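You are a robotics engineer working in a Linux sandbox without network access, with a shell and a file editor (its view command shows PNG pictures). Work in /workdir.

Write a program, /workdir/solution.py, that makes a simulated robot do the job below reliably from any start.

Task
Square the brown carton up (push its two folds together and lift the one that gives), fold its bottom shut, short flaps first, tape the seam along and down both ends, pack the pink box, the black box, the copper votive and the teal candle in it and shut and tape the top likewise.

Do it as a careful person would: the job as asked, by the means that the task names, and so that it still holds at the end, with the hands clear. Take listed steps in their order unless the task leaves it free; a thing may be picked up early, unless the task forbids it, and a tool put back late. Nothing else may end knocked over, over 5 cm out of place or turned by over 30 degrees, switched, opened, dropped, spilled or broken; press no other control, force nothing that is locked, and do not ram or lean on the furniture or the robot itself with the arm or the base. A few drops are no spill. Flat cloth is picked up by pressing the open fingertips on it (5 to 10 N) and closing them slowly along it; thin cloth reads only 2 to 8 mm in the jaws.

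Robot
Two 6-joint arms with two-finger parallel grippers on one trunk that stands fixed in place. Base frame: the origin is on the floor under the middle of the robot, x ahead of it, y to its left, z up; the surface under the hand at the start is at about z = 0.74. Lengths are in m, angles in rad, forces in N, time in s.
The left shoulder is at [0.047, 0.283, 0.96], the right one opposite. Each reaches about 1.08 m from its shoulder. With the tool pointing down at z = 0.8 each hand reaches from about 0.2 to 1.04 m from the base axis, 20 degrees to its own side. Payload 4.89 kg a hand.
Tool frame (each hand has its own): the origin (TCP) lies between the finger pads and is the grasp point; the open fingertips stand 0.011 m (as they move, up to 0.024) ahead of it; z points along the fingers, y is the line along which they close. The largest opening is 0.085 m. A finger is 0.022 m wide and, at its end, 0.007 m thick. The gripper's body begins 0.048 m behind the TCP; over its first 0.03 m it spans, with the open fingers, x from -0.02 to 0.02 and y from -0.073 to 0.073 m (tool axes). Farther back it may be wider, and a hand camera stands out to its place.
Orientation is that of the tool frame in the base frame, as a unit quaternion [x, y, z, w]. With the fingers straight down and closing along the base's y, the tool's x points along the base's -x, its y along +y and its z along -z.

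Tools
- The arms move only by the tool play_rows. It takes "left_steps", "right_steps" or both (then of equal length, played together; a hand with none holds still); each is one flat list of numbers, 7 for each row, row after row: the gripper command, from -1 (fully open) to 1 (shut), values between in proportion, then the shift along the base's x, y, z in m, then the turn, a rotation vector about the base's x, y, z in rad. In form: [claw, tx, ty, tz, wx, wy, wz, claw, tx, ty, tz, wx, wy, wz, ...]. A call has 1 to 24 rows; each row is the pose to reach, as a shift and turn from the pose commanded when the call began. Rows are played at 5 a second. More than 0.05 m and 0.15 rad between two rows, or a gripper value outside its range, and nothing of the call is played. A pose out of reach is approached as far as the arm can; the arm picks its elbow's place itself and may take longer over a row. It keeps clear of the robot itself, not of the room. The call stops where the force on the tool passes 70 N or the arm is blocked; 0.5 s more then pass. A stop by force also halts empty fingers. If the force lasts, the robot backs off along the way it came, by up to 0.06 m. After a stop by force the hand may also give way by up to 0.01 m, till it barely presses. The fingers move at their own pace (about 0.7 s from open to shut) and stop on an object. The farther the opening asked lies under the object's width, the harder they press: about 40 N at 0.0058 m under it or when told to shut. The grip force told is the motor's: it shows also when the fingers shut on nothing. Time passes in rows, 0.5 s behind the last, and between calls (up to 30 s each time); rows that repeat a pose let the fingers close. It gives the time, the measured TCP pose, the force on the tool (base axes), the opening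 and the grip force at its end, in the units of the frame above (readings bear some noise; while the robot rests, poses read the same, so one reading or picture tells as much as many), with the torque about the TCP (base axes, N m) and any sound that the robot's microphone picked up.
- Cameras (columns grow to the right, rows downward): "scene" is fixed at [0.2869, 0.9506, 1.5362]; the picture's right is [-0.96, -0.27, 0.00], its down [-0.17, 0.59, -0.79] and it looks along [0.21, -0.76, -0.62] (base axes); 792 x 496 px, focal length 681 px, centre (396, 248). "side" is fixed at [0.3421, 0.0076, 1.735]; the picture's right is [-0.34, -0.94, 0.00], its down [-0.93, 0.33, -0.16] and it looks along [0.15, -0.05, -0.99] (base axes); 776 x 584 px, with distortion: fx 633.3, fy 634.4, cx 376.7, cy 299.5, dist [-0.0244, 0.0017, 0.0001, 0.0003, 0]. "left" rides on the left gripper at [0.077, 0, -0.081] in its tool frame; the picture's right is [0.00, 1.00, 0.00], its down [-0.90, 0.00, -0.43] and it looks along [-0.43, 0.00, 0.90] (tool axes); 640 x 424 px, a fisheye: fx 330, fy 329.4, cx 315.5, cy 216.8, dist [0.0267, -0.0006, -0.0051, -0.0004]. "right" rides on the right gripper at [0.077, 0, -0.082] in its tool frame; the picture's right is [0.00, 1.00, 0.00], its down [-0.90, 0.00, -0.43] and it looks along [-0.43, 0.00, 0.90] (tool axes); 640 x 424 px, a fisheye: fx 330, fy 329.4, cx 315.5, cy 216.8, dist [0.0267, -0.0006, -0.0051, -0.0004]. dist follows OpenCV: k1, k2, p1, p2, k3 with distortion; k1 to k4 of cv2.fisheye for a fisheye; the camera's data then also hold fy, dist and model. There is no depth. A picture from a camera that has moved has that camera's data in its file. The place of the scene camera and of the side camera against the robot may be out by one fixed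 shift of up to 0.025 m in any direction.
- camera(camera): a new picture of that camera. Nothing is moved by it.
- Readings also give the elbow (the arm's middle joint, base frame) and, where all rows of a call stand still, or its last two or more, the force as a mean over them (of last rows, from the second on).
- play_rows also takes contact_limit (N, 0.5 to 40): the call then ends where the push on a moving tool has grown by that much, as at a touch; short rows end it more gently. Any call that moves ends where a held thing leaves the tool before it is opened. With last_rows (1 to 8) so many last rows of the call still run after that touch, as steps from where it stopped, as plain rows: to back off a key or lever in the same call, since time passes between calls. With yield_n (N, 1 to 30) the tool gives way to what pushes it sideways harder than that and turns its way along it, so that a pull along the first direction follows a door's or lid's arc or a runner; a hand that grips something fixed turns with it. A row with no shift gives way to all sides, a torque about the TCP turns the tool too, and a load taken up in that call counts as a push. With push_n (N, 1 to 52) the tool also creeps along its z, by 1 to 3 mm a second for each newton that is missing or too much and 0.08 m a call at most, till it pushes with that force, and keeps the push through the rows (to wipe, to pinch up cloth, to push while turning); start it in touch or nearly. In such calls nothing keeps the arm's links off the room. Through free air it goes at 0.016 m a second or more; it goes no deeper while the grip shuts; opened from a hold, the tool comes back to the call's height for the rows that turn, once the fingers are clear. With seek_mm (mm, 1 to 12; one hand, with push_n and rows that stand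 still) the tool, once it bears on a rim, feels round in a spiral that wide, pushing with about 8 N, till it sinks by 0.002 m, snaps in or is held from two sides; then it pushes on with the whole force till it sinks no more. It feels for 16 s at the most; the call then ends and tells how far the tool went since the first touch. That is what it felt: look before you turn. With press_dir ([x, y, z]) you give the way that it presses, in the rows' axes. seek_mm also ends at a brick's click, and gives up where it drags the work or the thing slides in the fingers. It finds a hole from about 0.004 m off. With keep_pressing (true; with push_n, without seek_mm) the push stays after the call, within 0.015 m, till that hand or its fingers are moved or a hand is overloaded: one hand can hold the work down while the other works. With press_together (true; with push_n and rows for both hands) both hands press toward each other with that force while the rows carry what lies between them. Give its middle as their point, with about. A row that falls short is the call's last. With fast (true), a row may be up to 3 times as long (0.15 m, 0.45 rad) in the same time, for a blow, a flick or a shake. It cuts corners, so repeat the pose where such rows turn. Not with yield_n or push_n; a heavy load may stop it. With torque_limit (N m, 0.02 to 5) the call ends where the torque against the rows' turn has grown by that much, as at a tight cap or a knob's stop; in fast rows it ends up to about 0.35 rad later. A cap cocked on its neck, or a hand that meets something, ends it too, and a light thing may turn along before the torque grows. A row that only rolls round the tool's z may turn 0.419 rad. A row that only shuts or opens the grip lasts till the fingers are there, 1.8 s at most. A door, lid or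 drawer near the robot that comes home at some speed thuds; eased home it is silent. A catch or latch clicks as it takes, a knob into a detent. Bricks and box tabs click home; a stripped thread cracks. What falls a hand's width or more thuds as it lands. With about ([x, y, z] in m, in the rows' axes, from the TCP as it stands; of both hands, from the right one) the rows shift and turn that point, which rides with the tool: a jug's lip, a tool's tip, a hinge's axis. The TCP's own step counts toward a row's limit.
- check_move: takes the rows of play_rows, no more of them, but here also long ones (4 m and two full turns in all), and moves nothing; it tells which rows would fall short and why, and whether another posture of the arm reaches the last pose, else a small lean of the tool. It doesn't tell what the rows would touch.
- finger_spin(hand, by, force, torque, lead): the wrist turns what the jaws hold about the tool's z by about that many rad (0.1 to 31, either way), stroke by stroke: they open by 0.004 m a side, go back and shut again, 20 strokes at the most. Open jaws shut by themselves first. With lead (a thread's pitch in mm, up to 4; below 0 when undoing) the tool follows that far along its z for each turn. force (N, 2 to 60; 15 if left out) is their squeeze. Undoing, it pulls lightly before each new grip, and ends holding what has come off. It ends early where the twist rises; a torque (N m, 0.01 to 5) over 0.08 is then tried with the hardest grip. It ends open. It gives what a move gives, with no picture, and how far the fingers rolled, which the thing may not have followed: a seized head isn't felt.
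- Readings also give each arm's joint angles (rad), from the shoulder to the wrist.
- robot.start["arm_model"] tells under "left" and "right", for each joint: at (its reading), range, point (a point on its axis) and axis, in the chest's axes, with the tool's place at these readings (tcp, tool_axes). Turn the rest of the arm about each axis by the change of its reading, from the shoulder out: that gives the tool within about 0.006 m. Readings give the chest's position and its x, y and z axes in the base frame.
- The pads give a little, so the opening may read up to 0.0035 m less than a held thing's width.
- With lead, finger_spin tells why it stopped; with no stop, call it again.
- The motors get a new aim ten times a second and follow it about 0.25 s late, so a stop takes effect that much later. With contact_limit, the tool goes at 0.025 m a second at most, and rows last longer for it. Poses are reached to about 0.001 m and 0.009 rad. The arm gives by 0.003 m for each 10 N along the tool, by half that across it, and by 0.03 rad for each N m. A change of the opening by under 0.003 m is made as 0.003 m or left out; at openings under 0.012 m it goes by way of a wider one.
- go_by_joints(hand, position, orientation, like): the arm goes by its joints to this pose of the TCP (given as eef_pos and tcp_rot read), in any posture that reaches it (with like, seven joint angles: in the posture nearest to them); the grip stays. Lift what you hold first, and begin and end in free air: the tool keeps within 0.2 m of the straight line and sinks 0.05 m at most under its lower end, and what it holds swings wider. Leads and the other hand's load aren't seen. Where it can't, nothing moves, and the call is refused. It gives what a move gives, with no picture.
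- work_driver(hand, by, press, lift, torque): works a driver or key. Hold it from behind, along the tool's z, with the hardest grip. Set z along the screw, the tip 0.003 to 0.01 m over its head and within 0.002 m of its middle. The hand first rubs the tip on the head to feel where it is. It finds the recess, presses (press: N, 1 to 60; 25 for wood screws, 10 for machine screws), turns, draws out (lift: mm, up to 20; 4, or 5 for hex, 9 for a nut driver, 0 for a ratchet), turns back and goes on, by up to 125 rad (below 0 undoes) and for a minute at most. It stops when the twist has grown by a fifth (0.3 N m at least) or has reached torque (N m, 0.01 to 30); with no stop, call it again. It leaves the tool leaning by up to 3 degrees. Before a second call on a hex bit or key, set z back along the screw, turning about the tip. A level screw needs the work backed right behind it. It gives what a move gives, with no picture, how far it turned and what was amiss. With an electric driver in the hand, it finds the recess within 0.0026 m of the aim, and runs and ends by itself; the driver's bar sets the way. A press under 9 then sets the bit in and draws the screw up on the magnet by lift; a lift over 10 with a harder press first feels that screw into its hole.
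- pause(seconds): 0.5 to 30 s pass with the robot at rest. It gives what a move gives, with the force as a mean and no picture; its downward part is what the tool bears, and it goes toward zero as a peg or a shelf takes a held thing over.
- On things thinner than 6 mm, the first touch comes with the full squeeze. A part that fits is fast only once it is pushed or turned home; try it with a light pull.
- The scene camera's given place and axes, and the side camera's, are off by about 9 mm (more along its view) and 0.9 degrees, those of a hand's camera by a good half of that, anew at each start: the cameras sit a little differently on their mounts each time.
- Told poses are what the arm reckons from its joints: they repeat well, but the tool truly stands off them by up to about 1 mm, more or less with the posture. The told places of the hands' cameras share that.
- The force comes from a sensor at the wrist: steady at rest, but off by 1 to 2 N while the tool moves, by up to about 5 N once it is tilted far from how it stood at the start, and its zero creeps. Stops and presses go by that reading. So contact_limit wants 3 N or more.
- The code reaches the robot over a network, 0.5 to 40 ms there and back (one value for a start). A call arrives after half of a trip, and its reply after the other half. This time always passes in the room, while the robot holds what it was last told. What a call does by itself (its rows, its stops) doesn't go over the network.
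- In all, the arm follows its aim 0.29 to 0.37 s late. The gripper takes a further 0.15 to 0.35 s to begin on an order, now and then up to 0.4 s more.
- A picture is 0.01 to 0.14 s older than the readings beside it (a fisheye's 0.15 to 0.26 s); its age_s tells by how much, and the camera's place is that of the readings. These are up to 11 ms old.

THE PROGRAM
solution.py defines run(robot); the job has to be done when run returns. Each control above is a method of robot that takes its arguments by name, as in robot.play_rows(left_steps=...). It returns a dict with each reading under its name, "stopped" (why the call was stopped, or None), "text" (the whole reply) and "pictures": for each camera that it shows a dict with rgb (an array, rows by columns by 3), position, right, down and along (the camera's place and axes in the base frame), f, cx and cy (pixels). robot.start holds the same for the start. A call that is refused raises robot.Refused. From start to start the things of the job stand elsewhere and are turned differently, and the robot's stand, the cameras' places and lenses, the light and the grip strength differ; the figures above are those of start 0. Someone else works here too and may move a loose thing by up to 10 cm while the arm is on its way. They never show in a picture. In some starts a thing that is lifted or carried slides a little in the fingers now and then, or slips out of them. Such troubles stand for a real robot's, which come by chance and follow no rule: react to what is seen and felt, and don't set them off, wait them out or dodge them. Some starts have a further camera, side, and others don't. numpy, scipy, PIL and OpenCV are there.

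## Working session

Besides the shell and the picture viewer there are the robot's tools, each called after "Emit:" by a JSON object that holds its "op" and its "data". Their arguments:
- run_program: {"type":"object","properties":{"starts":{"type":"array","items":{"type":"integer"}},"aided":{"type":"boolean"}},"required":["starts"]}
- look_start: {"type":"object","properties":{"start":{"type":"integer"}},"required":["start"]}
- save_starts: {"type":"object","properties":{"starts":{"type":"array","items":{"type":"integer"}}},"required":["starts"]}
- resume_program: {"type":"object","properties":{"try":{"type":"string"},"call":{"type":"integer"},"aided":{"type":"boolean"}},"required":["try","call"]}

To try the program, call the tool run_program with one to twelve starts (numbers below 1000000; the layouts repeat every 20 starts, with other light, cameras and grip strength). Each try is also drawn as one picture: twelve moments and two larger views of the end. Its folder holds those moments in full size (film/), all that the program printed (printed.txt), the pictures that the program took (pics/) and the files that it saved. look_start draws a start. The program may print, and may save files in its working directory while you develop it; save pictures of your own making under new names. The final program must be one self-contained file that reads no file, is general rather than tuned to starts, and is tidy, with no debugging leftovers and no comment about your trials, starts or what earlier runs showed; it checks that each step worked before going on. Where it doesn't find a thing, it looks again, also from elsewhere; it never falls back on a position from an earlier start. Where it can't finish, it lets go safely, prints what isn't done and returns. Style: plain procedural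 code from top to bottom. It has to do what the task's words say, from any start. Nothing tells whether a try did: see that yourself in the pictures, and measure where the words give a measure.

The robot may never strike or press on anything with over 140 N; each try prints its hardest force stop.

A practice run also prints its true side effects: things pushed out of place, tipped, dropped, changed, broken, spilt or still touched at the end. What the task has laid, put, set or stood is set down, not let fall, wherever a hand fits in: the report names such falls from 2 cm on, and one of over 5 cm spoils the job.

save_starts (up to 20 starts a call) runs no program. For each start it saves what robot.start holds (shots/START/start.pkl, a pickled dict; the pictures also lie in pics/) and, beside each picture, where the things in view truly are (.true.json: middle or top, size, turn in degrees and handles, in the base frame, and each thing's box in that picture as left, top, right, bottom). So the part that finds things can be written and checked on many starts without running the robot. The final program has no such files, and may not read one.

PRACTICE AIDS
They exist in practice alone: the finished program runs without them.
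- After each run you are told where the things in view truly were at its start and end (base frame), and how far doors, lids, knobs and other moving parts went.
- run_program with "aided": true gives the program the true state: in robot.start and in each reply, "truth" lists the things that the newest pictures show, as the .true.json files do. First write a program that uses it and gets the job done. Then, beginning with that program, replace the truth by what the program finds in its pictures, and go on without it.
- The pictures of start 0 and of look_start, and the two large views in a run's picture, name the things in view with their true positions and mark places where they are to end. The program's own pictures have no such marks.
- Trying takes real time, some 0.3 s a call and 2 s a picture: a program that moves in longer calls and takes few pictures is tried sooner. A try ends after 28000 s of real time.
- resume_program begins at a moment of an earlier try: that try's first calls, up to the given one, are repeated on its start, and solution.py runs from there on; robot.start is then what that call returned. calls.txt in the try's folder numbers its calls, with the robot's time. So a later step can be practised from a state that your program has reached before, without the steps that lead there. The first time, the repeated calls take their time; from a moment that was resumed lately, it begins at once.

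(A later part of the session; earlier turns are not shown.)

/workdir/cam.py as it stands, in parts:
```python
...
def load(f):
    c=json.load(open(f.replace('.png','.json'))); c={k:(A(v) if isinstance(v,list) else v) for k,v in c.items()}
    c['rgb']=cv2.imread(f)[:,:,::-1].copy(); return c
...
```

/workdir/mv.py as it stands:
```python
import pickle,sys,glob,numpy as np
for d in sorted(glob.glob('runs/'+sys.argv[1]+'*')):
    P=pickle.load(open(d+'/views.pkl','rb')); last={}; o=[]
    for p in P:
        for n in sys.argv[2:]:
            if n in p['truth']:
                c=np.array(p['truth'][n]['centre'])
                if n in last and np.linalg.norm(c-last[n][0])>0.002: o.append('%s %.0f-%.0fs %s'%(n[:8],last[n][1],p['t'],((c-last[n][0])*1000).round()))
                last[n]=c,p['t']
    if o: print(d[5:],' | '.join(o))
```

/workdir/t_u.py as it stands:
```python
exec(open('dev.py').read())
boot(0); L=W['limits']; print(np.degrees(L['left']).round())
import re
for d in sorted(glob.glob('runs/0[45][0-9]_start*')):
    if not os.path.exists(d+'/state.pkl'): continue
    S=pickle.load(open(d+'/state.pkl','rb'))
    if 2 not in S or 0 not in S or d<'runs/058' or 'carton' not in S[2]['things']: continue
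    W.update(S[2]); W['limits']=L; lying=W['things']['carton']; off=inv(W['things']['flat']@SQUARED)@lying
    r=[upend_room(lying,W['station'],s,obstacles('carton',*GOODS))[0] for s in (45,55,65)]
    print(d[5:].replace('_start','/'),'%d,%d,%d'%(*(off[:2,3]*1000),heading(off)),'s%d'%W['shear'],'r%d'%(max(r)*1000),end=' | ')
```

```bash
cd /workdir && python3 - <<'E'
import pickle,numpy as np
for d in ('060_start139','056_start119'):
    P=pickle.load(open('runs/%s/views.pkl'%d,'rb'))
    print(d,[(p['hand'][0],round(p['t']),p['truth']['carton leaflet']['centre'][0]) for p in P if 'carton leaflet' in p['truth']][-12:], len(P))
E
./lg 060_start139 4 4 -q | cut -c1-200 | head -30
```

```text
060_start139 [('r', 105, 0.736), ('r', 130, 0.736), ('l', 143, 0.736), ('r', 143, 0.736), ('s', 488, 0.736), ('s', 517, 0.736), ('s', 700, 0.736), ('s', 701, 0.736), ('s', 836, 0.736), ('s', 838, 0.736), ('s', 839, 0.736), ('s', 843, 0.736)] 209
056_start119 [('l', 12, 0.736), ('r', 12, 0.736), ('l', 16, 0.736), ('r', 16, 0.736), ('r', 116, 0.736), ('r', 147, 0.736), ('l', 161, 0.736), ('r', 161, 0.736), ('r', 412, 0.736), ('l', 874, 0.742), ('r', 913, 0.742), ('s', 913, 0.742)] 77
 254.1 ===== 4 tape its bottom
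 254.1 gun slant 5 [0.014]
258.4 pic 21 left [0.418,0.117,0.871] -159.0 90 bbf=90 fbf=90 ftf=2 lbf=90 lw=87 rbf=90
 258.4 gun [0.43 0.429 1.192] 0.871 0.781
 275.2 l[375,203,1087] F-1,-1,2 o0 r[505,60,947] F-2,-2,7 o60 heard: thud | @ 19 (left hand): the held thing left the tool
287.3 pic 22 left [0.418,0.117,0.871] -159.0 90 bbf=86 fbf=87 ftf=3 lbf=89 lw=87 rbf=89
 289.8 gun [ 0.358 0.152 37.88 ] 0.808 0.675
 289.8 gun slant 25 [-0.033]
 289.8 drag (0.377 0.178 0.820 | 150.9) [-0.015 0.06 0. ]
 296.3 l[377,178,823] F0,-1,1 o0 r[505,60,950] F-2,-2,6 o60g2 @ 1 (left hand): TOUCH
304.2 pic 24 left [0.418,0.118,0.871] -159.0 90 bbf=83 fbf=84 ftf=3 lbf=89 lw=87 rbf=89
 306.6 gun [ 0.344 0.21 37.624] 0.713 0.791
 306.6 gun slant 5 [0.012]
 313.4 gun [ 0.344 0.212 38.322] 0.872 0.812 G [ 8. -0. -2.] -7.2 0.1 
 329.0 slide 0.012
 343.0 bottom shut [ 0.445 0.036 20.279 2.652 90. 90. 90. 90. ] 0.618 0.791
 343.0 gun slant 5 [0.013]
 347.3 gun [0.432 0.429 1.285] 0.864 0.839 G [ 7. -0. 3.] -0.4 -0.3 
373.7 pic 31 left [0.418,0.117,0.871] -159.0 90 bbf=90 fbf=90 ftf=2 lbf=89 lw=87 rbf=89
 387.8 wall -0.121 3.5 6.539
 389.6 l[252,-35,1072] F-7,-3,-4 o22g40 r[507,60,945] F2,1,12 o61g3 heard: rip
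 392.8 l[277,-26,1130] F-1,-1,-2 o22g40 r[506,60,944] F-1,0,12 o61g2 heard: rip
 395.8 tape heard 1 0 True
 398.4 l[322,-9,1136] F-2,-2,6 o22g40 heard: rip
 400.4 l[357,4,1137] F-2,-2,8 o22g39 heard: rip
 402.4 l[393,18,1137] F-1,-1,7 o22g40 heard: rip
 402.4 tape heard 3 0 True
 410.6 l[448,38,1138] F-2,-1,8 o22g40 r[448,-46,944] F0,-1,17 o0 heard: rip
 414.1 l[534,70,1134] F-2,-1,8 o22g40 heard: rip,rip
 416.9 l[594,92,1115] F-2,-2,8 o22g39 heard: rip
```

```bash
cd /workdir && cat e_w2.py | head -40; EXP=e_w2.py ./mk 9
```

```text
def walls(hinge, ends=(-1, 1), hand='right'):
    F = W['things']['carton']
    for e in ends:
        best = None
        for back, aside, high in itertools.product((0.1, 0.13, 0.07), (0, -0.05, 0.05, -0.1, 0.1), (0.08, 0.12, 0.16, 0.2)):
            eye, tg = apply(F, (e * (LONG + back), aside, hinge + high)), apply(F, (e * LONG, 0, hinge - 0.03))
            for turn_ in (0, 60, -60):
                T = viewpoint(hand, eye, tg, turn(Z, turn_)[:3, :3] @ unit((tg - eye) * (1, 1, 0)))
                q = {h: solve_joints(h, T if h == hand else W['aim'][h]) for h in HANDS}
                fr = room(q, obstacles(), dict.fromkeys(HANDS, WIDE), only=hand)
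                c = (high + 0.03) / back + 5 * abs(aside) + abs(turn_) / 200
                if fr > 0.025 and (best is None or c < best[0]):
                    best = c, T
        if best:
            travel(**{hand: best[1]}, **{hand + '_gap': WIDE})
            trace('WALL', e, hinge, len(DEV['pics']))
            look(hand)


def checked(hinge):
    tape_seam(hinge)
    travel(left=AWAY)
    W['robot'].camera(camera='scene')
    walls(hinge)


STEPS[4] = ('tape its bottom', lambda: checked(BOTTOM_UP))
STEPS[9] = ('tape its top', lambda: checked(UPRIGHT))
_lay = lay_tape


def lay_tape(hinge):
    look('left')
    r = _lay(hinge)
    look('left')
    return r
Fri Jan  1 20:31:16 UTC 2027
```

Emit:
{"op": "run_program", "data": {"starts": [200,203,205,207,208,209,211,213,216,218], "aided": true}}

```text
start 200: the program ran to its end; ended at 748 s after 337 calls; force stops 0; side effects: none; picture: runs/061_start200/film.png
truly, at the start (base frame, m): pink box middle [0.465, -0.274, 0.763], turned 117.0 degrees; brown carton inside top [0.5, 0.16, 0.823], turned -90.0 degrees; black box middle [0.645, -0.255, 0.757], turned 0.0 degrees; copper votive middle [0.512, -0.15, 0.771], turned 135.0 degrees; teal candle middle [0.559, -0.283, 0.773], turned 24.0 degrees; red tape gun middle [0.549, 0.374, 0.769], turned 10.0 degrees; brown carton left top flap middle [0.632, 0.185, 0.748], turned to 0.0 degrees (shut 90.0, open 0.0); brown carton left wall middle [0.545, 0.185, 0.748], turned to 2.0 degrees (shut 90.0, open 0.0); brown carton right wall middle [0.545, -0.025, 0.745], turned to 2.0 degrees (shut 90.0, open 0.0); brown carton right top flap middle [0.632, -0.025, 0.745], turned to -0.0 degrees (shut 90.0, open 0.0); brown carton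 front top flap middle [0.636, 0.16, 0.742], turned to 0.0 degrees (shut 90.0, open 0.0); brown carton back wall middle [0.545, 0.0, 0.751], turned to 178.0 degrees (shut 90.0, open 0.0); brown carton back top flap middle [0.636, 0.0, 0.751], turned to 0.0 degrees (shut 90.0, open 0.0); brown carton left bottom flap middle [0.458, 0.185, 0.748], turned to 0.0 degrees (shut 90.0, open 0.0); brown carton right bottom flap middle [0.458, -0.025, 0.745], turned to -0.0 degrees (shut 90.0, open 0.0); brown carton back bottom flap middle [0.454, 0.0, 0.751], turned to 0.0 degrees (shut 90.0, open 0.0)
truly, at the end (base frame, m): brown carton middle [0.51, 0.079, 0.792], turned 9.0 degrees; pink box middle [0.557, 0.034, 0.77], turned -81.0 degrees; brown carton inside top [0.522, -0.001, 0.748], turned 9.0 degrees; black box middle [0.496, -0.037, 0.764], turned -81.0 degrees; copper votive middle [0.571, -0.041, 0.778], turned 54.0 degrees; teal candle middle [0.481, 0.04, 0.78], turned 123.0 degrees; brown carton right top flap middle [0.591, 0.007, 0.839], turned to 89.9 degrees (shut 90.0, open 0.0); brown carton right wall middle [0.631, 0.015, 0.792], turned to 87.7 degrees (shut 90.0, open 0.0); brown carton back top flap middle [0.534, -0.041, 0.843], turned to 90.2 degrees (shut 90.0, open 0.0); brown carton front top flap middle [0.516, 0.039, 0.843], turned to 90.2 degrees (shut 90.0, open 0.0); brown carton back wall middle [0.54, -0.081, 0.792], turned to 92.3 degrees (shut 90.0, open 0.0); brown carton back bottom flap middle [0.534, -0.041, 0.742], turned to 90.0 degrees (shut 90.0, open 0.0); brown carton front bottom flap middle [0.516, 0.039, 0.742], turned to 90.0 degrees (shut 90.0, open 0.0); brown carton left top flap middle [0.459, -0.009, 0.839],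 turned to 89.9 degrees (shut 90.0, open 0.0); carton leaflet middle [0.884, 0.08, 0.873], turned -90.0 degrees; brown carton left bottom flap middle [0.459, -0.009, 0.745], turned to 89.7 degrees (shut 90.0, open 0.0)
truly, parts that move: brown carton left top flap turns from 90 (shut) to 0 (open) degrees: 0 at the start, -48.2 to 90.6 on the way, 89.9 at the end; brown carton left wall turns from 90 (shut) to 0 (open) degrees: 2 at the start, 2 to 135 on the way, 87.7 at the end; brown carton right wall turns from 90 (shut) to 0 (open) degrees: 2 at the start, 2 to 135 on the way, 87.7 at the end; brown carton right top flap turns from 90 (shut) to 0 (open) degrees: -0 at the start, -42.8 to 90 on the way, 89.9 at the end; brown carton front top flap turns from 90 (shut) to 0 (open) degrees: 0 at the start, -45.7 to 90.3 on the way, 90.2 at the end; brown carton back wall turns from 90 (shut) to 0 (open) degrees: 178 at the start, 45 to 178 on the way, 92.3 at the end; brown carton back top flap turns from 90 (shut) to 0 (open) degrees: 0 at the start, -44.9 to 90.3 on the way, 90.2 at the end; brown carton left bottom flap turns from 90 (shut) to 0 (open) degrees: 0 at the start, -0.1 to 92.7 on the way, 89.7 at the end
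done 9 t=748

start 203: the program ran to its end; ended at 825 s after 356 calls; force stops 0; side effects: none; picture: runs/061_start203/film.png
truly, at the start (base frame, m): brown carton middle [0.78, 0.169, 0.742], turned -106.0 degrees; pink box middle [0.733, -0.266, 0.763], turned -21.0 degrees; brown carton inside top [0.737, 0.182, 0.823], turned -106.0 degrees; black box middle [0.557, -0.133, 0.757], turned 46.0 degrees; copper votive middle [0.558, 0.082, 0.771], turned 176.0 degrees; teal candle middle [0.467, 0.052, 0.773], turned 100.0 degrees; brown carton left bottom flap middle [0.703, 0.218, 0.748], turned to 0.0 degrees (shut 90.0, open 0.0); video lamp switch middle [0.529, -0.461, 1.033], slid to 0.008 (shut 0.0, open 0.008); brown carton front bottom flap middle [0.692, 0.195, 0.742], turned to 0.0 degrees (shut 90.0, open 0.0); brown carton left wall middle [0.787, 0.193, 0.748], turned to 2.0 degrees (shut 90.0, open 0.0); brown carton back bottom flap middle [0.647, 0.042, 0.751], turned to 0.0 degrees (shut 90.0, open 0.0); brown carton left top flap middle [0.871, 0.169, 0.748], turned to 0.0 degrees (shut 90.0, open 0.0); brown carton back wall middle [0.735, 0.016, 0.751], turned to 178.0 degrees (shut 90.0, open 0.0); brown carton front top flap middle [0.867, 0.144, 0.742], turned to 0.0 degrees (shut 90.0, open 0.0)
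truly, at the end (base frame, m): brown carton middle [0.513, 0.059, 0.792], turned 17.0 degrees; pink box middle [0.567, 0.02, 0.77], turned -73.0 degrees; brown carton inside top [0.537, -0.019, 0.748], turned 17.0 degrees; black box middle [0.515, -0.056, 0.764], turned -73.0 degrees; copper votive middle [0.591, -0.05, 0.778], turned 58.0 degrees; teal candle middle [0.491, 0.015, 0.78], turned 117.0 degrees; brown carton right top flap middle [0.603, -0.001, 0.839], turned to 89.9 degrees (shut 90.0, open 0.0); brown carton right wall middle [0.642, 0.012, 0.792], turned to 87.6 degrees (shut 90.0, open 0.0); brown carton back top flap middle [0.555, -0.057, 0.843], turned to 90.2 degrees (shut 90.0, open 0.0); brown carton front top flap middle [0.525, 0.02, 0.843], turned to 90.0 degrees (shut 90.0, open 0.0); brown carton back wall middle [0.566, -0.096, 0.792], turned to 92.4 degrees (shut 90.0, open 0.0); brown carton back bottom flap middle [0.555, -0.057, 0.742], turned to 90.0 degrees (shut 90.0, open 0.0); brown carton front bottom flap middle [0.525, 0.02, 0.742], turned to 90.0 degrees (shut 90.0, open 0.0); brown carton left top flap middle [0.476, -0.036, 0.839], turned to 89.9 degrees (shut 90.0, open 0.0); brown carton left bottom flap middle [0.476, -0.036, 0.745], turned to 89.7 degrees (shut 90.0, open 0.0); brown carton left wall middle [0.437, -0.049, 0.792], turned to 87.6 degrees (shut 90.0, open 0.0)
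truly, parts that move: brown carton left bottom flap turns from 90 (shut) to 0 (open) degrees: 0 at the start, -0.1 to 92.9 on the way, 89.7 at the end; video lamp switch slides from 0 (shut) to 8 (open) mm: 8 at the start, 8 to 8 on the way, 8 at the end; brown carton front bottom flap turns from 90 (shut) to 0 (open) degrees: 0 at the start, 0 to 90.3 on the way, 90 at the end; brown carton left wall turns from 90 (shut) to 0 (open) degrees: 2 at the start, 2 to 135 on the way, 87.6 at the end; brown carton back bottom flap turns from 90 (shut) to 0 (open) degrees: 0 at the start, 0 to 90.3 on the way, 90 at the end; brown carton left top flap turns from 90 (shut) to 0 (open) degrees: 0 at the start, -44.5 to 90.3 on the way, 89.9 at the end; brown carton back wall turns from 90 (shut) to 0 (open) degrees: 178 at the start, 45 to 178 on the way, 92.4 at the end; brown carton front top flap turns from 90 (shut) to 0 (open) degrees: 0 at the start, -42.7 to 90.3 on the way, 90 at the end
done 9 t=825

start 205: the program ran to its end; ended at 911 s after 408 calls; force stops 0; side effects: none; picture: runs/061_start205/film.png
truly, at the start (base frame, m): brown carton middle [0.495, 0.26, 0.742], turned -90.0 degrees; pink box middle [0.611, -0.085, 0.763], turned -166.0 degrees; brown carton inside top [0.45, 0.26, 0.823], turned -90.0 degrees; black box middle [0.465, -0.051, 0.757], turned 179.0 degrees; copper votive middle [0.5, -0.142, 0.771], turned -64.0 degrees; teal candle middle [0.411, -0.194, 0.773], turned -132.0 degrees; red tape gun middle [0.499, 0.474, 0.769], turned 10.0 degrees; brown carton right wall middle [0.495, 0.075, 0.745], turned to 2.0 degrees (shut 90.0, open 0.0); brown carton back top flap middle [0.586, 0.1, 0.751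], turned to 0.0 degrees (shut 90.0, open 0.0); brown carton left top flap middle [0.582, 0.285, 0.748], turned to 0.0 degrees (shut 90.0, open 0.0); brown carton left wall middle [0.495, 0.285, 0.748], turned to 2.0 degrees (shut 90.0, open 0.0); brown carton back wall middle [0.495, 0.1, 0.751], turned to 178.0 degrees (shut 90.0, open 0.0); brown carton front top flap middle [0.586, 0.26, 0.742], turned to 0.0 degrees (shut 90.0, open 0.0); brown carton right bottom flap middle [0.408, 0.075, 0.745], turned to -0.0 degrees (shut 90.0, open 0.0); brown carton left bottom flap middle [0.408, 0.285, 0.748], turned to 0.0 degrees (shut 90.0, open 0.0); brown carton back bottom flap middle [0.404, 0.1, 0.751], turned to 0.0 degrees (shut 90.0, open 0.0)
truly, at the end (base frame, m): brown carton middle [0.524, 0.115, 0.792], turned 9.0 degrees; pink box middle [0.572, 0.07, 0.77], turned -80.0 degrees; brown carton inside top [0.537, 0.035, 0.748], turned 9.0 degrees; black box middle [0.512, -0.003, 0.764], turned 99.0 degrees; copper votive middle [0.586, -0.006, 0.778], turned -129.0 degrees; teal candle middle [0.495, 0.077, 0.78], turned -48.0 degrees; brown carton right top flap middle [0.606, 0.044, 0.839], turned to 89.9 degrees (shut 90.0, open 0.0); brown carton right wall middle [0.646, 0.052, 0.792], turned to 87.6 degrees (shut 90.0, open 0.0); brown carton back top flap middle [0.55, -0.005, 0.843], turned to 90.2 degrees (shut 90.0, open 0.0); brown carton front top flap middle [0.531, 0.075, 0.843], turned to 90.2 degrees (shut 90.0, open 0.0); brown carton back wall middle [0.557, -0.045, 0.792], turned to 92.4 degrees (shut 90.0, open 0.0); brown carton back bottom flap middle [0.55, -0.005, 0.742], turned to 90.0 degrees (shut 90.0, open 0.0); brown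 carton front bottom flap middle [0.531, 0.075, 0.742], turned to 90.0 degrees (shut 90.0, open 0.0); brown carton left top flap middle [0.475, 0.026, 0.839], turned to 89.9 degrees (shut 90.0, open 0.0); carton leaflet middle [0.849, 0.178, 0.873], turned -89.0 degrees; brown carton left bottom flap middle [0.475, 0.026, 0.745], turned to 89.7 degrees (shut 90.0, open 0.0)
truly, parts that move: brown carton right wall turns from 90 (shut) to 0 (open) degrees: 2 at the start, 2 to 90.2 on the way, 87.6 at the end; brown carton back top flap turns from 90 (shut) to 0 (open) degrees: 0 at the start, -49.2 to 90.3 on the way, 90.2 at the end; brown carton left top flap turns from 90 (shut) to 0 (open) degrees: 0 at the start, -48.6 to 90 on the way, 89.9 at the end; brown carton left wall turns from 90 (shut) to 0 (open) degrees: 2 at the start, 2 to 135 on the way, 87.6 at the end; brown carton back wall turns from 90 (shut) to 0 (open) degrees: 178 at the start, 45 to 178 on the way, 92.4 at the end; brown carton front top flap turns from 90 (shut) to 0 (open) degrees: 0 at the start, -40.8 to 90.3 on the way, 90.2 at the end; brown carton right bottom flap turns from 90 (shut) to 0 (open) degrees: -0 at the start, -0.4 to 91.4 on the way, 89.7 at the end; brown carton left bottom flap turns from 90 (shut) to 0 (open) degrees: 0 at the start, 0 to 91.4 on the way, 89.7 at the end
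done 9 t=911

start 207: the program ran to its end; ended at 750 s after 326 calls; force stops 0; side effects: none; picture: runs/061_start207/film.png
truly, at the start (base frame, m): brown carton middle [0.518, 0.171, 0.742], turned -82.0 degrees; pink box middle [0.69, -0.16, 0.763], turned 61.0 degrees; brown carton inside top [0.474, 0.165, 0.823], turned -82.0 degrees; black box middle [0.519, -0.198, 0.757], turned 173.0 degrees; copper votive middle [0.383, -0.11, 0.771], turned -23.0 degrees; teal candle middle [0.543, -0.12, 0.773], turned 170.0 degrees; video lamp switch middle [0.75, -0.452, 1.033], slid to 0.008 (shut 0.0, open 0.008); brown carton right top flap middle [0.631, 0.0, 0.745], turned to -0.0 degrees (shut 90.0, open 0.0); brown carton back top flap middle [0.631, 0.026, 0.751], turned to 0.0 degrees (shut 90.0, open 0.0); brown carton back wall middle [0.54, 0.013, 0.751], turned to 178.0 degrees (shut 90.0, open 0.0); brown carton right bottom flap middle [0.457, -0.024, 0.745], turned to -0.0 degrees (shut 90.0, open 0.0); brown carton left top flap middle [0.601, 0.208, 0.748], turned to 0.0 degrees (shut 90.0, open 0.0); carton leaflet middle [0.841, 0.169, 0.873], turned -99.0 degrees; red tape gun middle [0.525, 0.44, 0.769], turned 17.0 degrees; brown carton back bottom flap middle [0.45, 0.0, 0.751], turned to 0.0 degrees (shut 90.0, open 0.0); brown carton front top flap middle [0.608, 0.184, 0.742], turned to 0.0 degrees (shut 90.0, open 0.0)
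truly, at the end (base frame, m): brown carton middle [0.475, 0.139, 0.792], turned 17.0 degrees; pink box middle [0.53, 0.098, 0.77], turned 107.0 degrees; brown carton inside top [0.499, 0.06, 0.748], turned 17.0 degrees; black box middle [0.478, 0.022, 0.764], turned 108.0 degrees; copper votive middle [0.554, 0.028, 0.778], turned -154.0 degrees; teal candle middle [0.453, 0.095, 0.78], turned 113.0 degrees; brown carton right top flap middle [0.566, 0.079, 0.839], turned to 89.9 degrees (shut 90.0, open 0.0); brown carton right wall middle [0.604, 0.092, 0.792], turned to 87.6 degrees (shut 90.0, open 0.0); brown carton back top flap middle [0.517, 0.023, 0.843], turned to 90.2 degrees (shut 90.0, open 0.0); brown carton front top flap middle [0.487, 0.1, 0.843], turned to 90.2 degrees (shut 90.0, open 0.0); brown carton back wall middle [0.529, -0.016, 0.792], turned to 92.4 degrees (shut 90.0, open 0.0); brown carton back bottom flap middle [0.517, 0.023, 0.742], turned to 90.0 degrees (shut 90.0, open 0.0); brown carton front bottom flap middle [0.487, 0.1, 0.742], turned to 90.0 degrees (shut 90.0, open 0.0); brown carton left top flap middle [0.438, 0.044, 0.839], turned to 89.9 degrees (shut 90.0, open 0.0); carton leaflet middle [0.841, 0.169, 0.873], turned -99.0 degrees; brown carton left bottom flap middle [0.438, 0.044, 0.745], turned to 89.7 degrees (shut 90.0, open 0.0)
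truly, parts that move: video lamp switch slides from 0 (shut) to 8 (open) mm: 8 at the start, 8 to 8 on the way, 8 at the end; brown carton right top flap turns from 90 (shut) to 0 (open) degrees: -0 at the start, -45.6 to 90 on the way, 89.9 at the end; brown carton back top flap turns from 90 (shut) to 0 (open) degrees: 0 at the start, -44.5 to 90.3 on the way, 90.2 at the end; brown carton back wall turns from 90 (shut) to 0 (open) degrees: 178 at the start, 45 to 178 on the way, 92.4 at the end; brown carton right bottom flap turns from 90 (shut) to 0 (open) degrees: -0 at the start, -0 to 92.6 on the way, 89.7 at the end; brown carton left top flap turns from 90 (shut) to 0 (open) degrees: 0 at the start, -45.3 to 90.5 on the way, 89.9 at the end; brown carton back bottom flap turns from 90 (shut) to 0 (open) degrees: 0 at the start, 0 to 90.3 on the way, 90 at the end; brown carton front top flap turns from 90 (shut) to 0 (open) degrees: 0 at the start, -45.6 to 90.3 on the way, 90.2 at the end
done 9 t=749

start 208: the program ran to its end; ended at 833 s after 381 calls; force stops 0; side effects: none; picture: runs/061_start208/film.png
truly, at the start (base frame, m): brown carton middle [0.445, 0.21, 0.742], turned -90.0 degrees; pink box middle [0.531, -0.113, 0.763], turned 18.0 degrees; brown carton inside top [0.4, 0.21, 0.823], turned -90.0 degrees; black box middle [0.521, -0.215, 0.757], turned -92.0 degrees; copper votive middle [0.287, -0.189, 0.771], turned 3.0 degrees; teal candle middle [0.637, -0.169, 0.773], turned -4.0 degrees; red tape gun middle [0.449, 0.424, 0.769], turned 10.0 degrees; video lamp switch middle [0.7, -0.452, 1.033], slid to 0.008 (shut 0.0, open 0.008); brown carton right top flap middle [0.532, 0.025, 0.745], turned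 to -0.0 degrees (shut 90.0, open 0.0); brown carton back top flap middle [0.536, 0.05, 0.751], turned to 0.0 degrees (shut 90.0, open 0.0); brown carton right wall middle [0.445, 0.025, 0.745], turned to 2.0 degrees (shut 90.0, open 0.0); brown carton left top flap middle [0.532, 0.235, 0.748], turned to 0.0 degrees (shut 90.0, open 0.0); carton leaflet middle [0.784, 0.13, 0.873], turned -90.0 degrees; brown carton back wall middle [0.445, 0.05, 0.751], turned to 178.0 degrees (shut 90.0, open 0.0); brown carton front top flap middle [0.536, 0.21, 0.742], turned to 0.0 degrees (shut 90.0, open 0.0); brown carton left wall middle [0.445, 0.235, 0.748], turned to 2.0 degrees (shut 90.0, open 0.0)
truly, at the end (base frame, m): brown carton middle [0.441, 0.121, 0.792], turned 16.0 degrees; pink box middle [0.494, 0.081, 0.77], turned -74.0 degrees; brown carton inside top [0.463, 0.042, 0.748], turned 16.0 degrees; black box middle [0.442, 0.004, 0.764], turned 106.0 degrees; copper votive middle [0.518, 0.007, 0.778], turned -72.0 degrees; teal candle middle [0.418, 0.079, 0.78], turned 87.0 degrees; brown carton right top flap middle [0.53, 0.06, 0.839], turned to 89.9 degrees (shut 90.0, open 0.0); brown carton right wall middle [0.569, 0.072, 0.792], turned to 87.6 degrees (shut 90.0, open 0.0); brown carton back top flap middle [0.481, 0.004, 0.843], turned to 90.1 degrees (shut 90.0, open 0.0); brown carton front top flap middle [0.452, 0.082, 0.843], turned to 90.2 degrees (shut 90.0, open 0.0); brown carton back wall middle [0.492, -0.035, 0.792], turned to 92.4 degrees (shut 90.0, open 0.0); carton leaflet middle [0.784, 0.13, 0.873], turned -90.0 degrees; brown carton back bottom flap middle [0.481, 0.004, 0.742], turned to 90.0 degrees (shut 90.0, open 0.0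); brown carton front bottom flap middle [0.452, 0.082, 0.742], turned to 90.0 degrees (shut 90.0, open 0.0); brown carton left top flap middle [0.402, 0.026, 0.839], turned to 89.9 degrees (shut 90.0, open 0.0); brown carton left bottom flap middle [0.402, 0.026, 0.745], turned to 89.7 degrees (shut 90.0, open 0.0)
truly, parts that move: video lamp switch slides from 0 (shut) to 8 (open) mm: 8 at the start, 8 to 8 on the way, 8 at the end; brown carton right top flap turns from 90 (shut) to 0 (open) degrees: -0 at the start, -44.2 to 90 on the way, 89.9 at the end; brown carton back top flap turns from 90 (shut) to 0 (open) degrees: 0 at the start, -46.2 to 90.3 on the way, 90.1 at the end; brown carton right wall turns from 90 (shut) to 0 (open) degrees: 2 at the start, 2 to 90.3 on the way, 87.6 at the end; brown carton left top flap turns from 90 (shut) to 0 (open) degrees: 0 at the start, -47 to 90 on the way, 89.9 at the end; brown carton back wall turns from 90 (shut) to 0 (open) degrees: 178 at the start, 45 to 178 on the way, 92.4 at the end; brown carton front top flap turns from 90 (shut) to 0 (open) degrees: 0 at the start, -44.4 to 90.3 on the way, 90.2 at the end; brown carton left wall turns from 90 (shut) to 0 (open) degrees: 2 at the start, 2 to 135 on the way, 87.6 at the end
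done 9 t=833

start 209: the program ran to its end; ended at 871 s after 376 calls; force stops 0; side effects: none; picture: runs/061_start209/film.png
truly, at the start (base frame, m): brown carton middle [0.751, 0.094, 0.742], turned -131.0 degrees; pink box middle [0.447, -0.234, 0.763], turned 43.0 degrees; brown carton inside top [0.717, 0.124, 0.823], turned -131.0 degrees; black box middle [0.359, -0.173, 0.757], turned 36.0 degrees; copper votive middle [0.423, -0.068, 0.771], turned -89.0 degrees; teal candle middle [0.382, 0.084, 0.773], turned -75.0 degrees; carton leaflet middle [0.744, -0.262, 0.873], turned -139.0 degrees; brown carton back top flap middle [0.715, -0.086, 0.751], turned to 0.0 degrees (shut 90.0, open 0.0); brown carton back wall middle [0.646, -0.026, 0.751], turned to 178.0 degrees (shut 90.0, open 0.0); brown carton left bottom flap middle [0.701, 0.171, 0.748], turned to 0.0 degrees (shut 90.0, open 0.0); brown carton front bottom flap middle [0.682, 0.154, 0.742], turned to 0.0 degrees (shut 90.0, open 0.0); brown carton right bottom flap middle [0.563, 0.012, 0.745], turned to -0.0 degrees (shut 90.0, open 0.0); brown carton back bottom flap middle [0.577, 0.034, 0.751], turned to 0.0 degrees (shut 90.0, open 0.0); brown carton left wall middle [0.767, 0.113, 0.748], turned to 2.0 degrees (shut 90.0, open 0.0); red tape gun middle [0.87, 0.254, 0.769], turned -45.0 degrees; brown carton front top flap middle [0.82, 0.034, 0.742], turned to 0.0 degrees (shut 90.0, open 0.0)
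truly, at the end (base frame, m): brown carton middle [0.43, 0.033, 0.792], turned 18.0 degrees; pink box middle [0.484, -0.004, 0.77], turned 108.0 degrees; brown carton inside top [0.455, -0.045, 0.748], turned 18.0 degrees; black box middle [0.433, -0.076, 0.764], turned 108.0 degrees; copper votive middle [0.51, -0.074, 0.778], turned 58.0 degrees; teal candle middle [0.408, -0.008, 0.78], turned -82.0 degrees; brown carton right top flap middle [0.522, -0.025, 0.839], turned to 89.9 degrees (shut 90.0, open 0.0); brown carton right wall middle [0.56, -0.011, 0.792], turned to 87.6 degrees (shut 90.0, open 0.0); brown carton back top flap middle [0.474, -0.082, 0.843], turned to 90.2 degrees (shut 90.0, open 0.0); brown carton front top flap middle [0.443, -0.005, 0.843], turned to 90.2 degrees (shut 90.0, open 0.0); brown carton back wall middle [0.486, -0.121, 0.792], turned to 92.4 degrees (shut 90.0, open 0.0); brown carton back bottom flap middle [0.474, -0.082, 0.742], turned to 90.0 degrees (shut 90.0, open 0.0); brown carton front bottom flap middle [0.443, -0.005, 0.742], turned to 90.0 degrees (shut 90.0, open 0.0); brown carton left top flap middle [0.395, -0.062, 0.839], turned to 89.9 degrees (shut 90.0, open 0.0); brown carton left bottom flap middle [0.395, -0.062, 0.745], turned to 89.7 degrees (shut 90.0, open 0.0); brown carton left wall middle [0.357, -0.076, 0.792], turned to 87.6 degrees (shut 90.0, open 0.0)
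truly, parts that move: brown carton back top flap turns from 90 (shut) to 0 (open) degrees: 0 at the start, -44.7 to 90.3 on the way, 90.2 at the end; brown carton back wall turns from 90 (shut) to 0 (open) degrees: 178 at the start, 45 to 178 on the way, 92.4 at the end; brown carton left bottom flap turns from 90 (shut) to 0 (open) degrees: 0 at the start, -0.2 to 92.8 on the way, 89.7 at the end; brown carton front bottom flap turns from 90 (shut) to 0 (open) degrees: 0 at the start, 0 to 90.3 on the way, 90 at the end; brown carton right bottom flap turns from 90 (shut) to 0 (open) degrees: -0 at the start, -0.1 to 93.2 on the way, 89.7 at the end; brown carton back bottom flap turns from 90 (shut) to 0 (open) degrees: 0 at the start, 0 to 90.3 on the way, 90 at the end; brown carton left wall turns from 90 (shut) to 0 (open) degrees: 2 at the start, 2 to 135 on the way, 87.6 at the end; brown carton front top flap turns from 90 (shut) to 0 (open) degrees: 0 at the start, -46.3 to 90.3 on the way, 90.2 at the end
done 9 t=871

start 211: the program ran to its end; ended at 884 s after 374 calls; force stops 0; side effects: none; picture: runs/061_start211/film.png
truly, at the start (base frame, m): brown carton middle [0.36, 0.323, 0.742], turned -80.0 degrees; pink box middle [0.538, 0.002, 0.763], turned -83.0 degrees; brown carton inside top [0.316, 0.315, 0.823], turned -80.0 degrees; black box middle [0.457, -0.081, 0.757], turned -113.0 degrees; copper votive middle [0.708, -0.117, 0.771], turned 37.0 degrees; teal candle middle [0.337, -0.116, 0.773], turned -37.0 degrees; brown carton left top flap middle [0.442, 0.362, 0.748], turned to 0.0 degrees (shut 90.0, open 0.0); brown carton right top flap middle [0.478, 0.155, 0.745], turned to -0.0 degrees (shut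 90.0, open 0.0); brown carton left wall middle [0.356, 0.347, 0.748], turned to 2.0 degrees (shut 90.0, open 0.0); brown carton back top flap middle [0.477, 0.181, 0.751], turned to 0.0 degrees (shut 90.0, open 0.0); red tape gun middle [0.46, 0.55, 0.769], turned 12.0 degrees; brown carton front top flap middle [0.45, 0.338, 0.742], turned to 0.0 degrees (shut 90.0, open 0.0); brown carton right wall middle [0.392, 0.14, 0.745], turned to 2.0 degrees (shut 90.0, open 0.0); carton leaflet middle [0.79, 0.198, 0.873], turned -81.0 degrees; brown carton back wall middle [0.387, 0.165, 0.751], turned to 178.0 degrees (shut 90.0, open 0.0); video lamp switch middle [0.7, -0.352, 1.033], slid to 0.008 (shut 0.0, open 0.008)
truly, at the end (base frame, m): brown carton middle [0.444, 0.07, 0.792], turned 1.0 degrees; pink box middle [0.485, 0.016, 0.77], turned 91.0 degrees; brown carton inside top [0.444, -0.012, 0.748], turned 1.0 degrees; black box middle [0.413, -0.041, 0.764], turned -89.0 degrees; teal candle middle [0.411, 0.035, 0.78], turned 42.0 degrees; brown carton right top flap middle [0.514, -0.013, 0.839], turned to 89.9 degrees (shut 90.0, open 0.0); brown carton right wall middle [0.554, -0.011, 0.792], turned to 87.6 degrees (shut 90.0, open 0.0); brown carton back top flap middle [0.451, -0.053, 0.843], turned to 90.2 degrees (shut 90.0, open 0.0); brown carton front top flap middle [0.444, 0.029, 0.843], turned to 90.2 degrees (shut 90.0, open 0.0); brown carton back wall middle [0.452, -0.094, 0.792], turned to 92.4 degrees (shut 90.0, open 0.0); brown carton back bottom flap middle [0.451, -0.053, 0.742], turned to 90.0 degrees (shut 90.0, open 0.0); brown carton front bottom flap middle [0.444, 0.029, 0.742], turned to 90.0 degrees (shut 90.0, open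 0.0); brown carton left top flap middle [0.381, -0.011, 0.839], turned to 89.9 degrees (shut 90.0, open 0.0); brown carton left bottom flap middle [0.381, -0.011, 0.745], turned to 89.7 degrees (shut 90.0, open 0.0); brown carton left wall middle [0.341, -0.013, 0.792], turned to 87.6 degrees (shut 90.0, open 0.0); carton leaflet middle [0.79, 0.198, 0.873], turned -81.0 degrees
truly, parts that move: brown carton left top flap turns from 90 (shut) to 0 (open) degrees: 0 at the start, -47.6 to 90.6 on the way, 89.9 at the end; brown carton right top flap turns from 90 (shut) to 0 (open) degrees: -0 at the start, -44.3 to 90 on the way, 89.9 at the end; brown carton left wall turns from 90 (shut) to 0 (open) degrees: 2 at the start, 2 to 135 on the way, 87.6 at the end; brown carton back top flap turns from 90 (shut) to 0 (open) degrees: 0 at the start, -48.1 to 90.3 on the way, 90.2 at the end; brown carton front top flap turns from 90 (shut) to 0 (open) degrees: 0 at the start, -42.7 to 90.3 on the way, 90.2 at the end; brown carton right wall turns from 90 (shut) to 0 (open) degrees: 2 at the start, 2 to 90.3 on the way, 87.6 at the end; brown carton back wall turns from 90 (shut) to 0 (open) degrees: 178 at the start, 45 to 178 on the way, 92.4 at the end; video lamp switch slides from 0 (shut) to 8 (open) mm: 8 at the start, 8 to 8 on the way, 8 at the end
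done 9 t=884

start 213: the program ran to its end; ended at 772 s after 343 calls; force stops 0; side effects: none; picture: runs/061_start213/film.png
truly, at the start (base frame, m): brown carton middle [0.435, 0.21, 0.742], turned -98.0 degrees; pink box middle [0.363, -0.145, 0.763], turned 100.0 degrees; brown carton inside top [0.39, 0.216, 0.823], turned -98.0 degrees; black box middle [0.456, -0.171, 0.757], turned 153.0 degrees; copper votive middle [0.282, -0.101, 0.771], turned 170.0 degrees; teal candle middle [0.646, -0.049, 0.773], turned 29.0 degrees; red tape gun middle [0.516, 0.424, 0.769], turned -1.0 degrees; brown carton left top flap middle [0.525, 0.222, 0.748], turned to 0.0 degrees (shut 90.0, open 0.0); brown carton left wall middle [0.438, 0.234, 0.748], turned to 2.0 degrees (shut 90.0, open 0.0); brown carton back top flap middle [0.502, 0.038, 0.751], turned to 0.0 degrees (shut 90.0, open 0.0); brown carton front top flap middle [0.525, 0.196, 0.742], turned to 0.0 degrees (shut 90.0, open 0.0); brown carton left bottom flap middle [0.352, 0.247, 0.748], turned to 0.0 degrees (shut 90.0, open 0.0); brown carton back wall middle [0.412, 0.051, 0.751], turned to 178.0 degrees (shut 90.0, open 0.0); brown carton front bottom flap middle [0.344, 0.223, 0.742], turned to 0.0 degrees (shut 90.0, open 0.0); video lamp switch middle [0.7, -0.452, 1.033], slid to 0.008 (shut 0.0, open 0.008); carton leaflet middle [0.812, 0.153, 0.873], turned -95.0 degrees
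truly, at the end (base frame, m): brown carton middle [0.475, 0.141, 0.792], turned 17.0 degrees; pink box middle [0.529, 0.102, 0.77], turned -73.0 degrees; brown carton inside top [0.498, 0.063, 0.748], turned 17.0 degrees; black box middle [0.479, 0.024, 0.764], turned 107.0 degrees; copper votive middle [0.554, 0.031, 0.778], turned 67.0 degrees; teal candle middle [0.453, 0.099, 0.78], turned -71.0 degrees; brown carton right top flap middle [0.565, 0.081, 0.839], turned to 89.9 degrees (shut 90.0, open 0.0); brown carton right wall middle [0.604, 0.094, 0.792], turned to 87.6 degrees (shut 90.0, open 0.0); brown carton back top flap middle [0.516, 0.025, 0.843], turned to 90.2 degrees (shut 90.0, open 0.0); brown carton front top flap middle [0.487, 0.102, 0.843], turned to 90.2 degrees (shut 90.0, open 0.0); brown carton back wall middle [0.528, -0.014, 0.792], turned to 92.4 degrees (shut 90.0, open 0.0); carton leaflet middle [0.812, 0.153, 0.873], turned -95.0 degrees; brown carton back bottom flap middle [0.516, 0.025, 0.742], turned to 90.0 degrees (shut 90.0, open 0.0); brown carton front bottom flap middle [0.487, 0.102, 0.742], turned to 90.0 degrees (shut 90.0, open 0.0); brown carton left top flap middle [0.438, 0.046, 0.839], turned to 89.9 degrees (shut 90.0, open 0.0); brown carton left bottom flap middle [0.438, 0.046, 0.745], turned to 89.7 degrees (shut 90.0, open 0.0)
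truly, parts that move: brown carton left top flap turns from 90 (shut) to 0 (open) degrees: 0 at the start, -44.4 to 90 on the way, 89.9 at the end; brown carton left wall turns from 90 (shut) to 0 (open) degrees: 2 at the start, 2 to 135 on the way, 87.6 at the end; brown carton back top flap turns from 90 (shut) to 0 (open) degrees: 0 at the start, -46.2 to 90.2 on the way, 90.2 at the end; brown carton front top flap turns from 90 (shut) to 0 (open) degrees: 0 at the start, -43.4 to 90.3 on the way, 90.2 at the end; brown carton left bottom flap turns from 90 (shut) to 0 (open) degrees: 0 at the start, -0.6 to 91 on the way, 89.7 at the end; brown carton back wall turns from 90 (shut) to 0 (open) degrees: 178 at the start, 45 to 178 on the way, 92.4 at the end; brown carton front bottom flap turns from 90 (shut) to 0 (open) degrees: 0 at the start, 0 to 90.3 on the way, 90 at the end; video lamp switch slides from 0 (shut) to 8 (open) mm: 8 at the start, 8 to 8 on the way, 8 at the end
done 9 t=772

start 216: the program ran to its end; ended at 783 s after 357 calls; force stops 0; side effects: none; picture: runs/061_start216/film.png
truly, at the start (base frame, m): brown carton middle [0.325, 0.148, 0.742], turned -88.0 degrees; pink box middle [0.375, -0.142, 0.763], turned 1.0 degrees; brown carton inside top [0.28, 0.146, 0.823], turned -88.0 degrees; black box middle [0.619, -0.202, 0.757], turned 116.0 degrees; copper votive middle [0.273, -0.183, 0.771], turned 13.0 degrees; teal candle middle [0.407, -0.251, 0.773], turned -139.0 degrees; carton leaflet middle [0.711, 0.165, 0.873], turned -83.0 degrees; red tape gun middle [0.41, 0.378, 0.769], turned 9.0 degrees; brown carton left top flap middle [0.411, 0.176, 0.748], turned to 0.0 degrees (shut 90.0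, open 0.0); brown carton front top flap middle [0.416, 0.151, 0.742], turned to 0.0 degrees (shut 90.0, open 0.0); brown carton right top flap middle [0.419, -0.034, 0.745], turned to -0.0 degrees (shut 90.0, open 0.0); brown carton left wall middle [0.324, 0.173, 0.748], turned to 2.0 degrees (shut 90.0, open 0.0); brown carton back top flap middle [0.422, -0.009, 0.751], turned to 0.0 degrees (shut 90.0, open 0.0); brown carton right wall middle [0.332, -0.038, 0.745], turned to 2.0 degrees (shut 90.0, open 0.0); video lamp middle [0.591, -0.6, 0.513], turned 90.0 degrees; brown carton back wall middle [0.331, -0.012, 0.751], turned to 178.0 degrees (shut 90.0, open 0.0)
truly, at the end (base frame, m): brown carton middle [0.392, 0.054, 0.792], turned 17.0 degrees; pink box middle [0.446, 0.014, 0.77], turned 107.0 degrees; brown carton inside top [0.416, -0.025, 0.748], turned 17.0 degrees; black box middle [0.395, -0.063, 0.764], turned -73.0 degrees; copper votive middle [0.47, -0.057, 0.778], turned -60.0 degrees; teal candle middle [0.371, 0.01, 0.78], turned -31.0 degrees; brown carton right top flap middle [0.482, -0.006, 0.839], turned to 89.9 degrees (shut 90.0, open 0.0); brown carton right wall middle [0.521, 0.007, 0.792], turned to 87.7 degrees (shut 90.0, open 0.0); brown carton back top flap middle [0.433, -0.062, 0.843], turned to 90.2 degrees (shut 90.0, open 0.0); brown carton front top flap middle [0.404, 0.015, 0.843], turned to 90.2 degrees (shut 90.0, open 0.0); brown carton back wall middle [0.445, -0.101, 0.792], turned to 92.3 degrees (shut 90.0, open 0.0); brown carton back bottom flap middle [0.433, -0.062, 0.742], turned to 90.0 degrees (shut 90.0, open 0.0); brown carton front bottom flap middle [0.404, 0.015, 0.742], turned to 90.0 degrees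 (shut 90.0, open 0.0); brown carton left top flap middle [0.355, -0.041, 0.839], turned to 89.9 degrees (shut 90.0, open 0.0); carton leaflet middle [0.711, 0.165, 0.873], turned -83.0 degrees; brown carton left bottom flap middle [0.355, -0.041, 0.745], turned to 89.7 degrees (shut 90.0, open 0.0)
truly, parts that move: brown carton left top flap turns from 90 (shut) to 0 (open) degrees: 0 at the start, -44.6 to 90.3 on the way, 89.9 at the end; brown carton front top flap turns from 90 (shut) to 0 (open) degrees: 0 at the start, -45.9 to 90.3 on the way, 90.2 at the end; brown carton right top flap turns from 90 (shut) to 0 (open) degrees: -0 at the start, -47.3 to 90 on the way, 89.9 at the end; brown carton left wall turns from 90 (shut) to 0 (open) degrees: 2 at the start, 2 to 135 on the way, 87.7 at the end; brown carton back top flap turns from 90 (shut) to 0 (open) degrees: 0 at the start, -45.1 to 90.3 on the way, 90.2 at the end; brown carton right wall turns from 90 (shut) to 0 (open) degrees: 2 at the start, 2 to 90.8 on the way, 87.7 at the end; brown carton back wall turns from 90 (shut) to 0 (open) degrees: 178 at the start, 45 to 178 on the way, 92.3 at the end; video lamp switch slides from 0 (shut) to 8 (open) mm: 8 at the start, 8 to 8 on the way, 8 at the end
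done 9 t=783

start 218: the program ran to its end; ended at 819 s after 385 calls; force stops 0; side effects: none; picture: runs/061_start218/film.png
truly, at the start (base frame, m): brown carton middle [0.44, 0.158, 0.742], turned -69.0 degrees; pink box middle [0.475, -0.168, 0.763], turned -79.0 degrees; brown carton inside top [0.399, 0.142, 0.823], turned -69.0 degrees; black box middle [0.586, -0.229, 0.757], turned -179.0 degrees; copper votive middle [0.335, -0.186, 0.771], turned -73.0 degrees; teal candle middle [0.393, -0.284, 0.773], turned 137.0 degrees; brown carton left top flap middle [0.513, 0.213, 0.748], turned to 0.0 degrees (shut 90.0, open 0.0); red tape gun middle [0.553, 0.401, 0.769], turned -13.0 degrees; brown carton front top flap middle [0.525, 0.191, 0.742], turned to 0.0 degrees (shut 90.0, open 0.0); brown carton left wall middle [0.431, 0.182, 0.748], turned to 2.0 degrees (shut 90.0, open 0.0); brown carton back top flap middle [0.583, 0.042, 0.751], turned to 0.0 degrees (shut 90.0, open 0.0); brown carton back wall middle [0.498, 0.009, 0.751], turned to 178.0 degrees (shut 90.0, open 0.0); brown carton back bottom flap middle [0.412, -0.024, 0.751], turned to 0.0 degrees (shut 90.0, open 0.0); carton leaflet middle [0.828, 0.025, 0.873], turned -82.0 degrees; brown carton left bottom flap middle [0.35, 0.151, 0.748], turned to 0.0 degrees (shut 90.0, open 0.0); brown carton front bottom flap middle [0.355, 0.126, 0.742], turned to 0.0 degrees (shut 90.0, open 0.0)
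truly, at the end (base frame, m): brown carton middle [0.462, 0.081, 0.792], turned 9.0 degrees; pink box middle [0.509, 0.036, 0.77], turned -81.0 degrees; brown carton inside top [0.474, 0.0, 0.748], turned 9.0 degrees; black box middle [0.447, -0.035, 0.764], turned 98.0 degrees; copper votive middle [0.523, -0.041, 0.778], turned -166.0 degrees; teal candle middle [0.433, 0.043, 0.78], turned -124.0 degrees; brown carton right top flap middle [0.543, 0.009, 0.839], turned to 89.9 degrees (shut 90.0, open 0.0); brown carton right wall middle [0.583, 0.017, 0.792], turned to 87.7 degrees (shut 90.0, open 0.0); brown carton back top flap middle [0.486, -0.039, 0.843], turned to 90.2 degrees (shut 90.0, open 0.0); brown carton front top flap middle [0.468, 0.041, 0.843], turned to 90.2 degrees (shut 90.0, open 0.0); brown carton back wall middle [0.492, -0.079, 0.792], turned to 92.3 degrees (shut 90.0, open 0.0); brown carton back bottom flap middle [0.486, -0.039, 0.742], turned to 90.0 degrees (shut 90.0, open 0.0); brown carton front bottom flap middle [0.468, 0.041, 0.742], turned to 90.0 degrees (shut 90.0, open 0.0); brown carton left top flap middle [0.411, -0.007, 0.839], turned to 89.9 degrees (shut 90.0, open 0.0); carton leaflet middle [0.828, 0.025, 0.873], turned -82.0 degrees; brown carton left bottom flap middle [0.411, -0.007, 0.745], turned to 89.7 degrees (shut 90.0, open 0.0)
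truly, parts that move: brown carton left top flap turns from 90 (shut) to 0 (open) degrees: 0 at the start, -43.5 to 90.4 on the way, 89.9 at the end; brown carton front top flap turns from 90 (shut) to 0 (open) degrees: 0 at the start, -46.4 to 90.3 on the way, 90.2 at the end; brown carton left wall turns from 90 (shut) to 0 (open) degrees: 2 at the start, 2 to 135 on the way, 87.7 at the end; brown carton back top flap turns from 90 (shut) to 0 (open) degrees: 0 at the start, -45 to 90.3 on the way, 90.2 at the end; brown carton back wall turns from 90 (shut) to 0 (open) degrees: 178 at the start, 45 to 178 on the way, 92.3 at the end; brown carton back bottom flap turns from 90 (shut) to 0 (open) degrees: 0 at the start, 0 to 90.3 on the way, 90 at the end; brown carton left bottom flap turns from 90 (shut) to 0 (open) degrees: 0 at the start, -0.6 to 92.3 on the way, 89.7 at the end; brown carton front bottom flap turns from 90 (shut) to 0 (open) degrees: 0 at the start, 0 to 90.3 on the way, 90 at the end
done 9 t=819
```

```bash
cd /workdir && ./ev 061; python3 t_u.py; python3 mv.py 061 'carton leaflet'; python3 rect5.py 061
```

```text
200 {4: 1, 9: 1} 
203 {4: 1, 9: 1} 520 s7 set down 0.005; 622 s7 set down 0.005
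205 {4: 1, 9: 1} 314 s4 tape heard 0 0 False; 608 s7 LEFT; 608 s7 THUD
207 {4: 1, 9: 1} 
208 {4: 1, 9: 1} 93 s1 LEFT; 103 s1 LEFT; 668 s9 tape heard 0 0 False
209 {4: 1, 9: 1} 87 s1 set down 0.004; 590 s7 set down 0.004
211 {4: 1, 9: 1} 94 s1 set down 0.005; 570 s7 LEFT; 570 s7 THUD
213 {4: 1, 9: 1} 480 s7 set down 0.004
216 {4: 1, 9: 1} 53 s1 set down 0.004
218 {4: 2, 9: 1} 
[[-170.  -55.   15.  -66.   12. -175.]
 [ 170.  112.  160.  273.  168.  175.]]
058/114 0,-8,0 s11 r25 | 058/116 1,-14,0 s13 r12 | 058/141 0,-15,0 s12 r22 | 058/144 0,-8,0 s12 r12 | 059/116 6,2,0 s0 r12 | 059/144 0,3,0 s0 r3 | 061_start205 carton l 628-911s [15. -2.  0.]Traceback (most recent call last):
  File "/workdir/rect5.py", line 22, in <module>
    part.append(rect(i0-1,np.stack([x,y,np.full_like(x,H+.002)],-1))); continue
                ~~~~^^^^^^^^^^^^^^^^^^^^^^^^^^^^^^^^^^^^^^^^^^^^^^^^
  File "/workdir/rect5.py", line 17, in rect
    v=run_views(d,[i])[0]; uv=project(v,apply(T,pts))
      ~~~~~~~~~~~~~~~~^^^
IndexError: list index out of range
```

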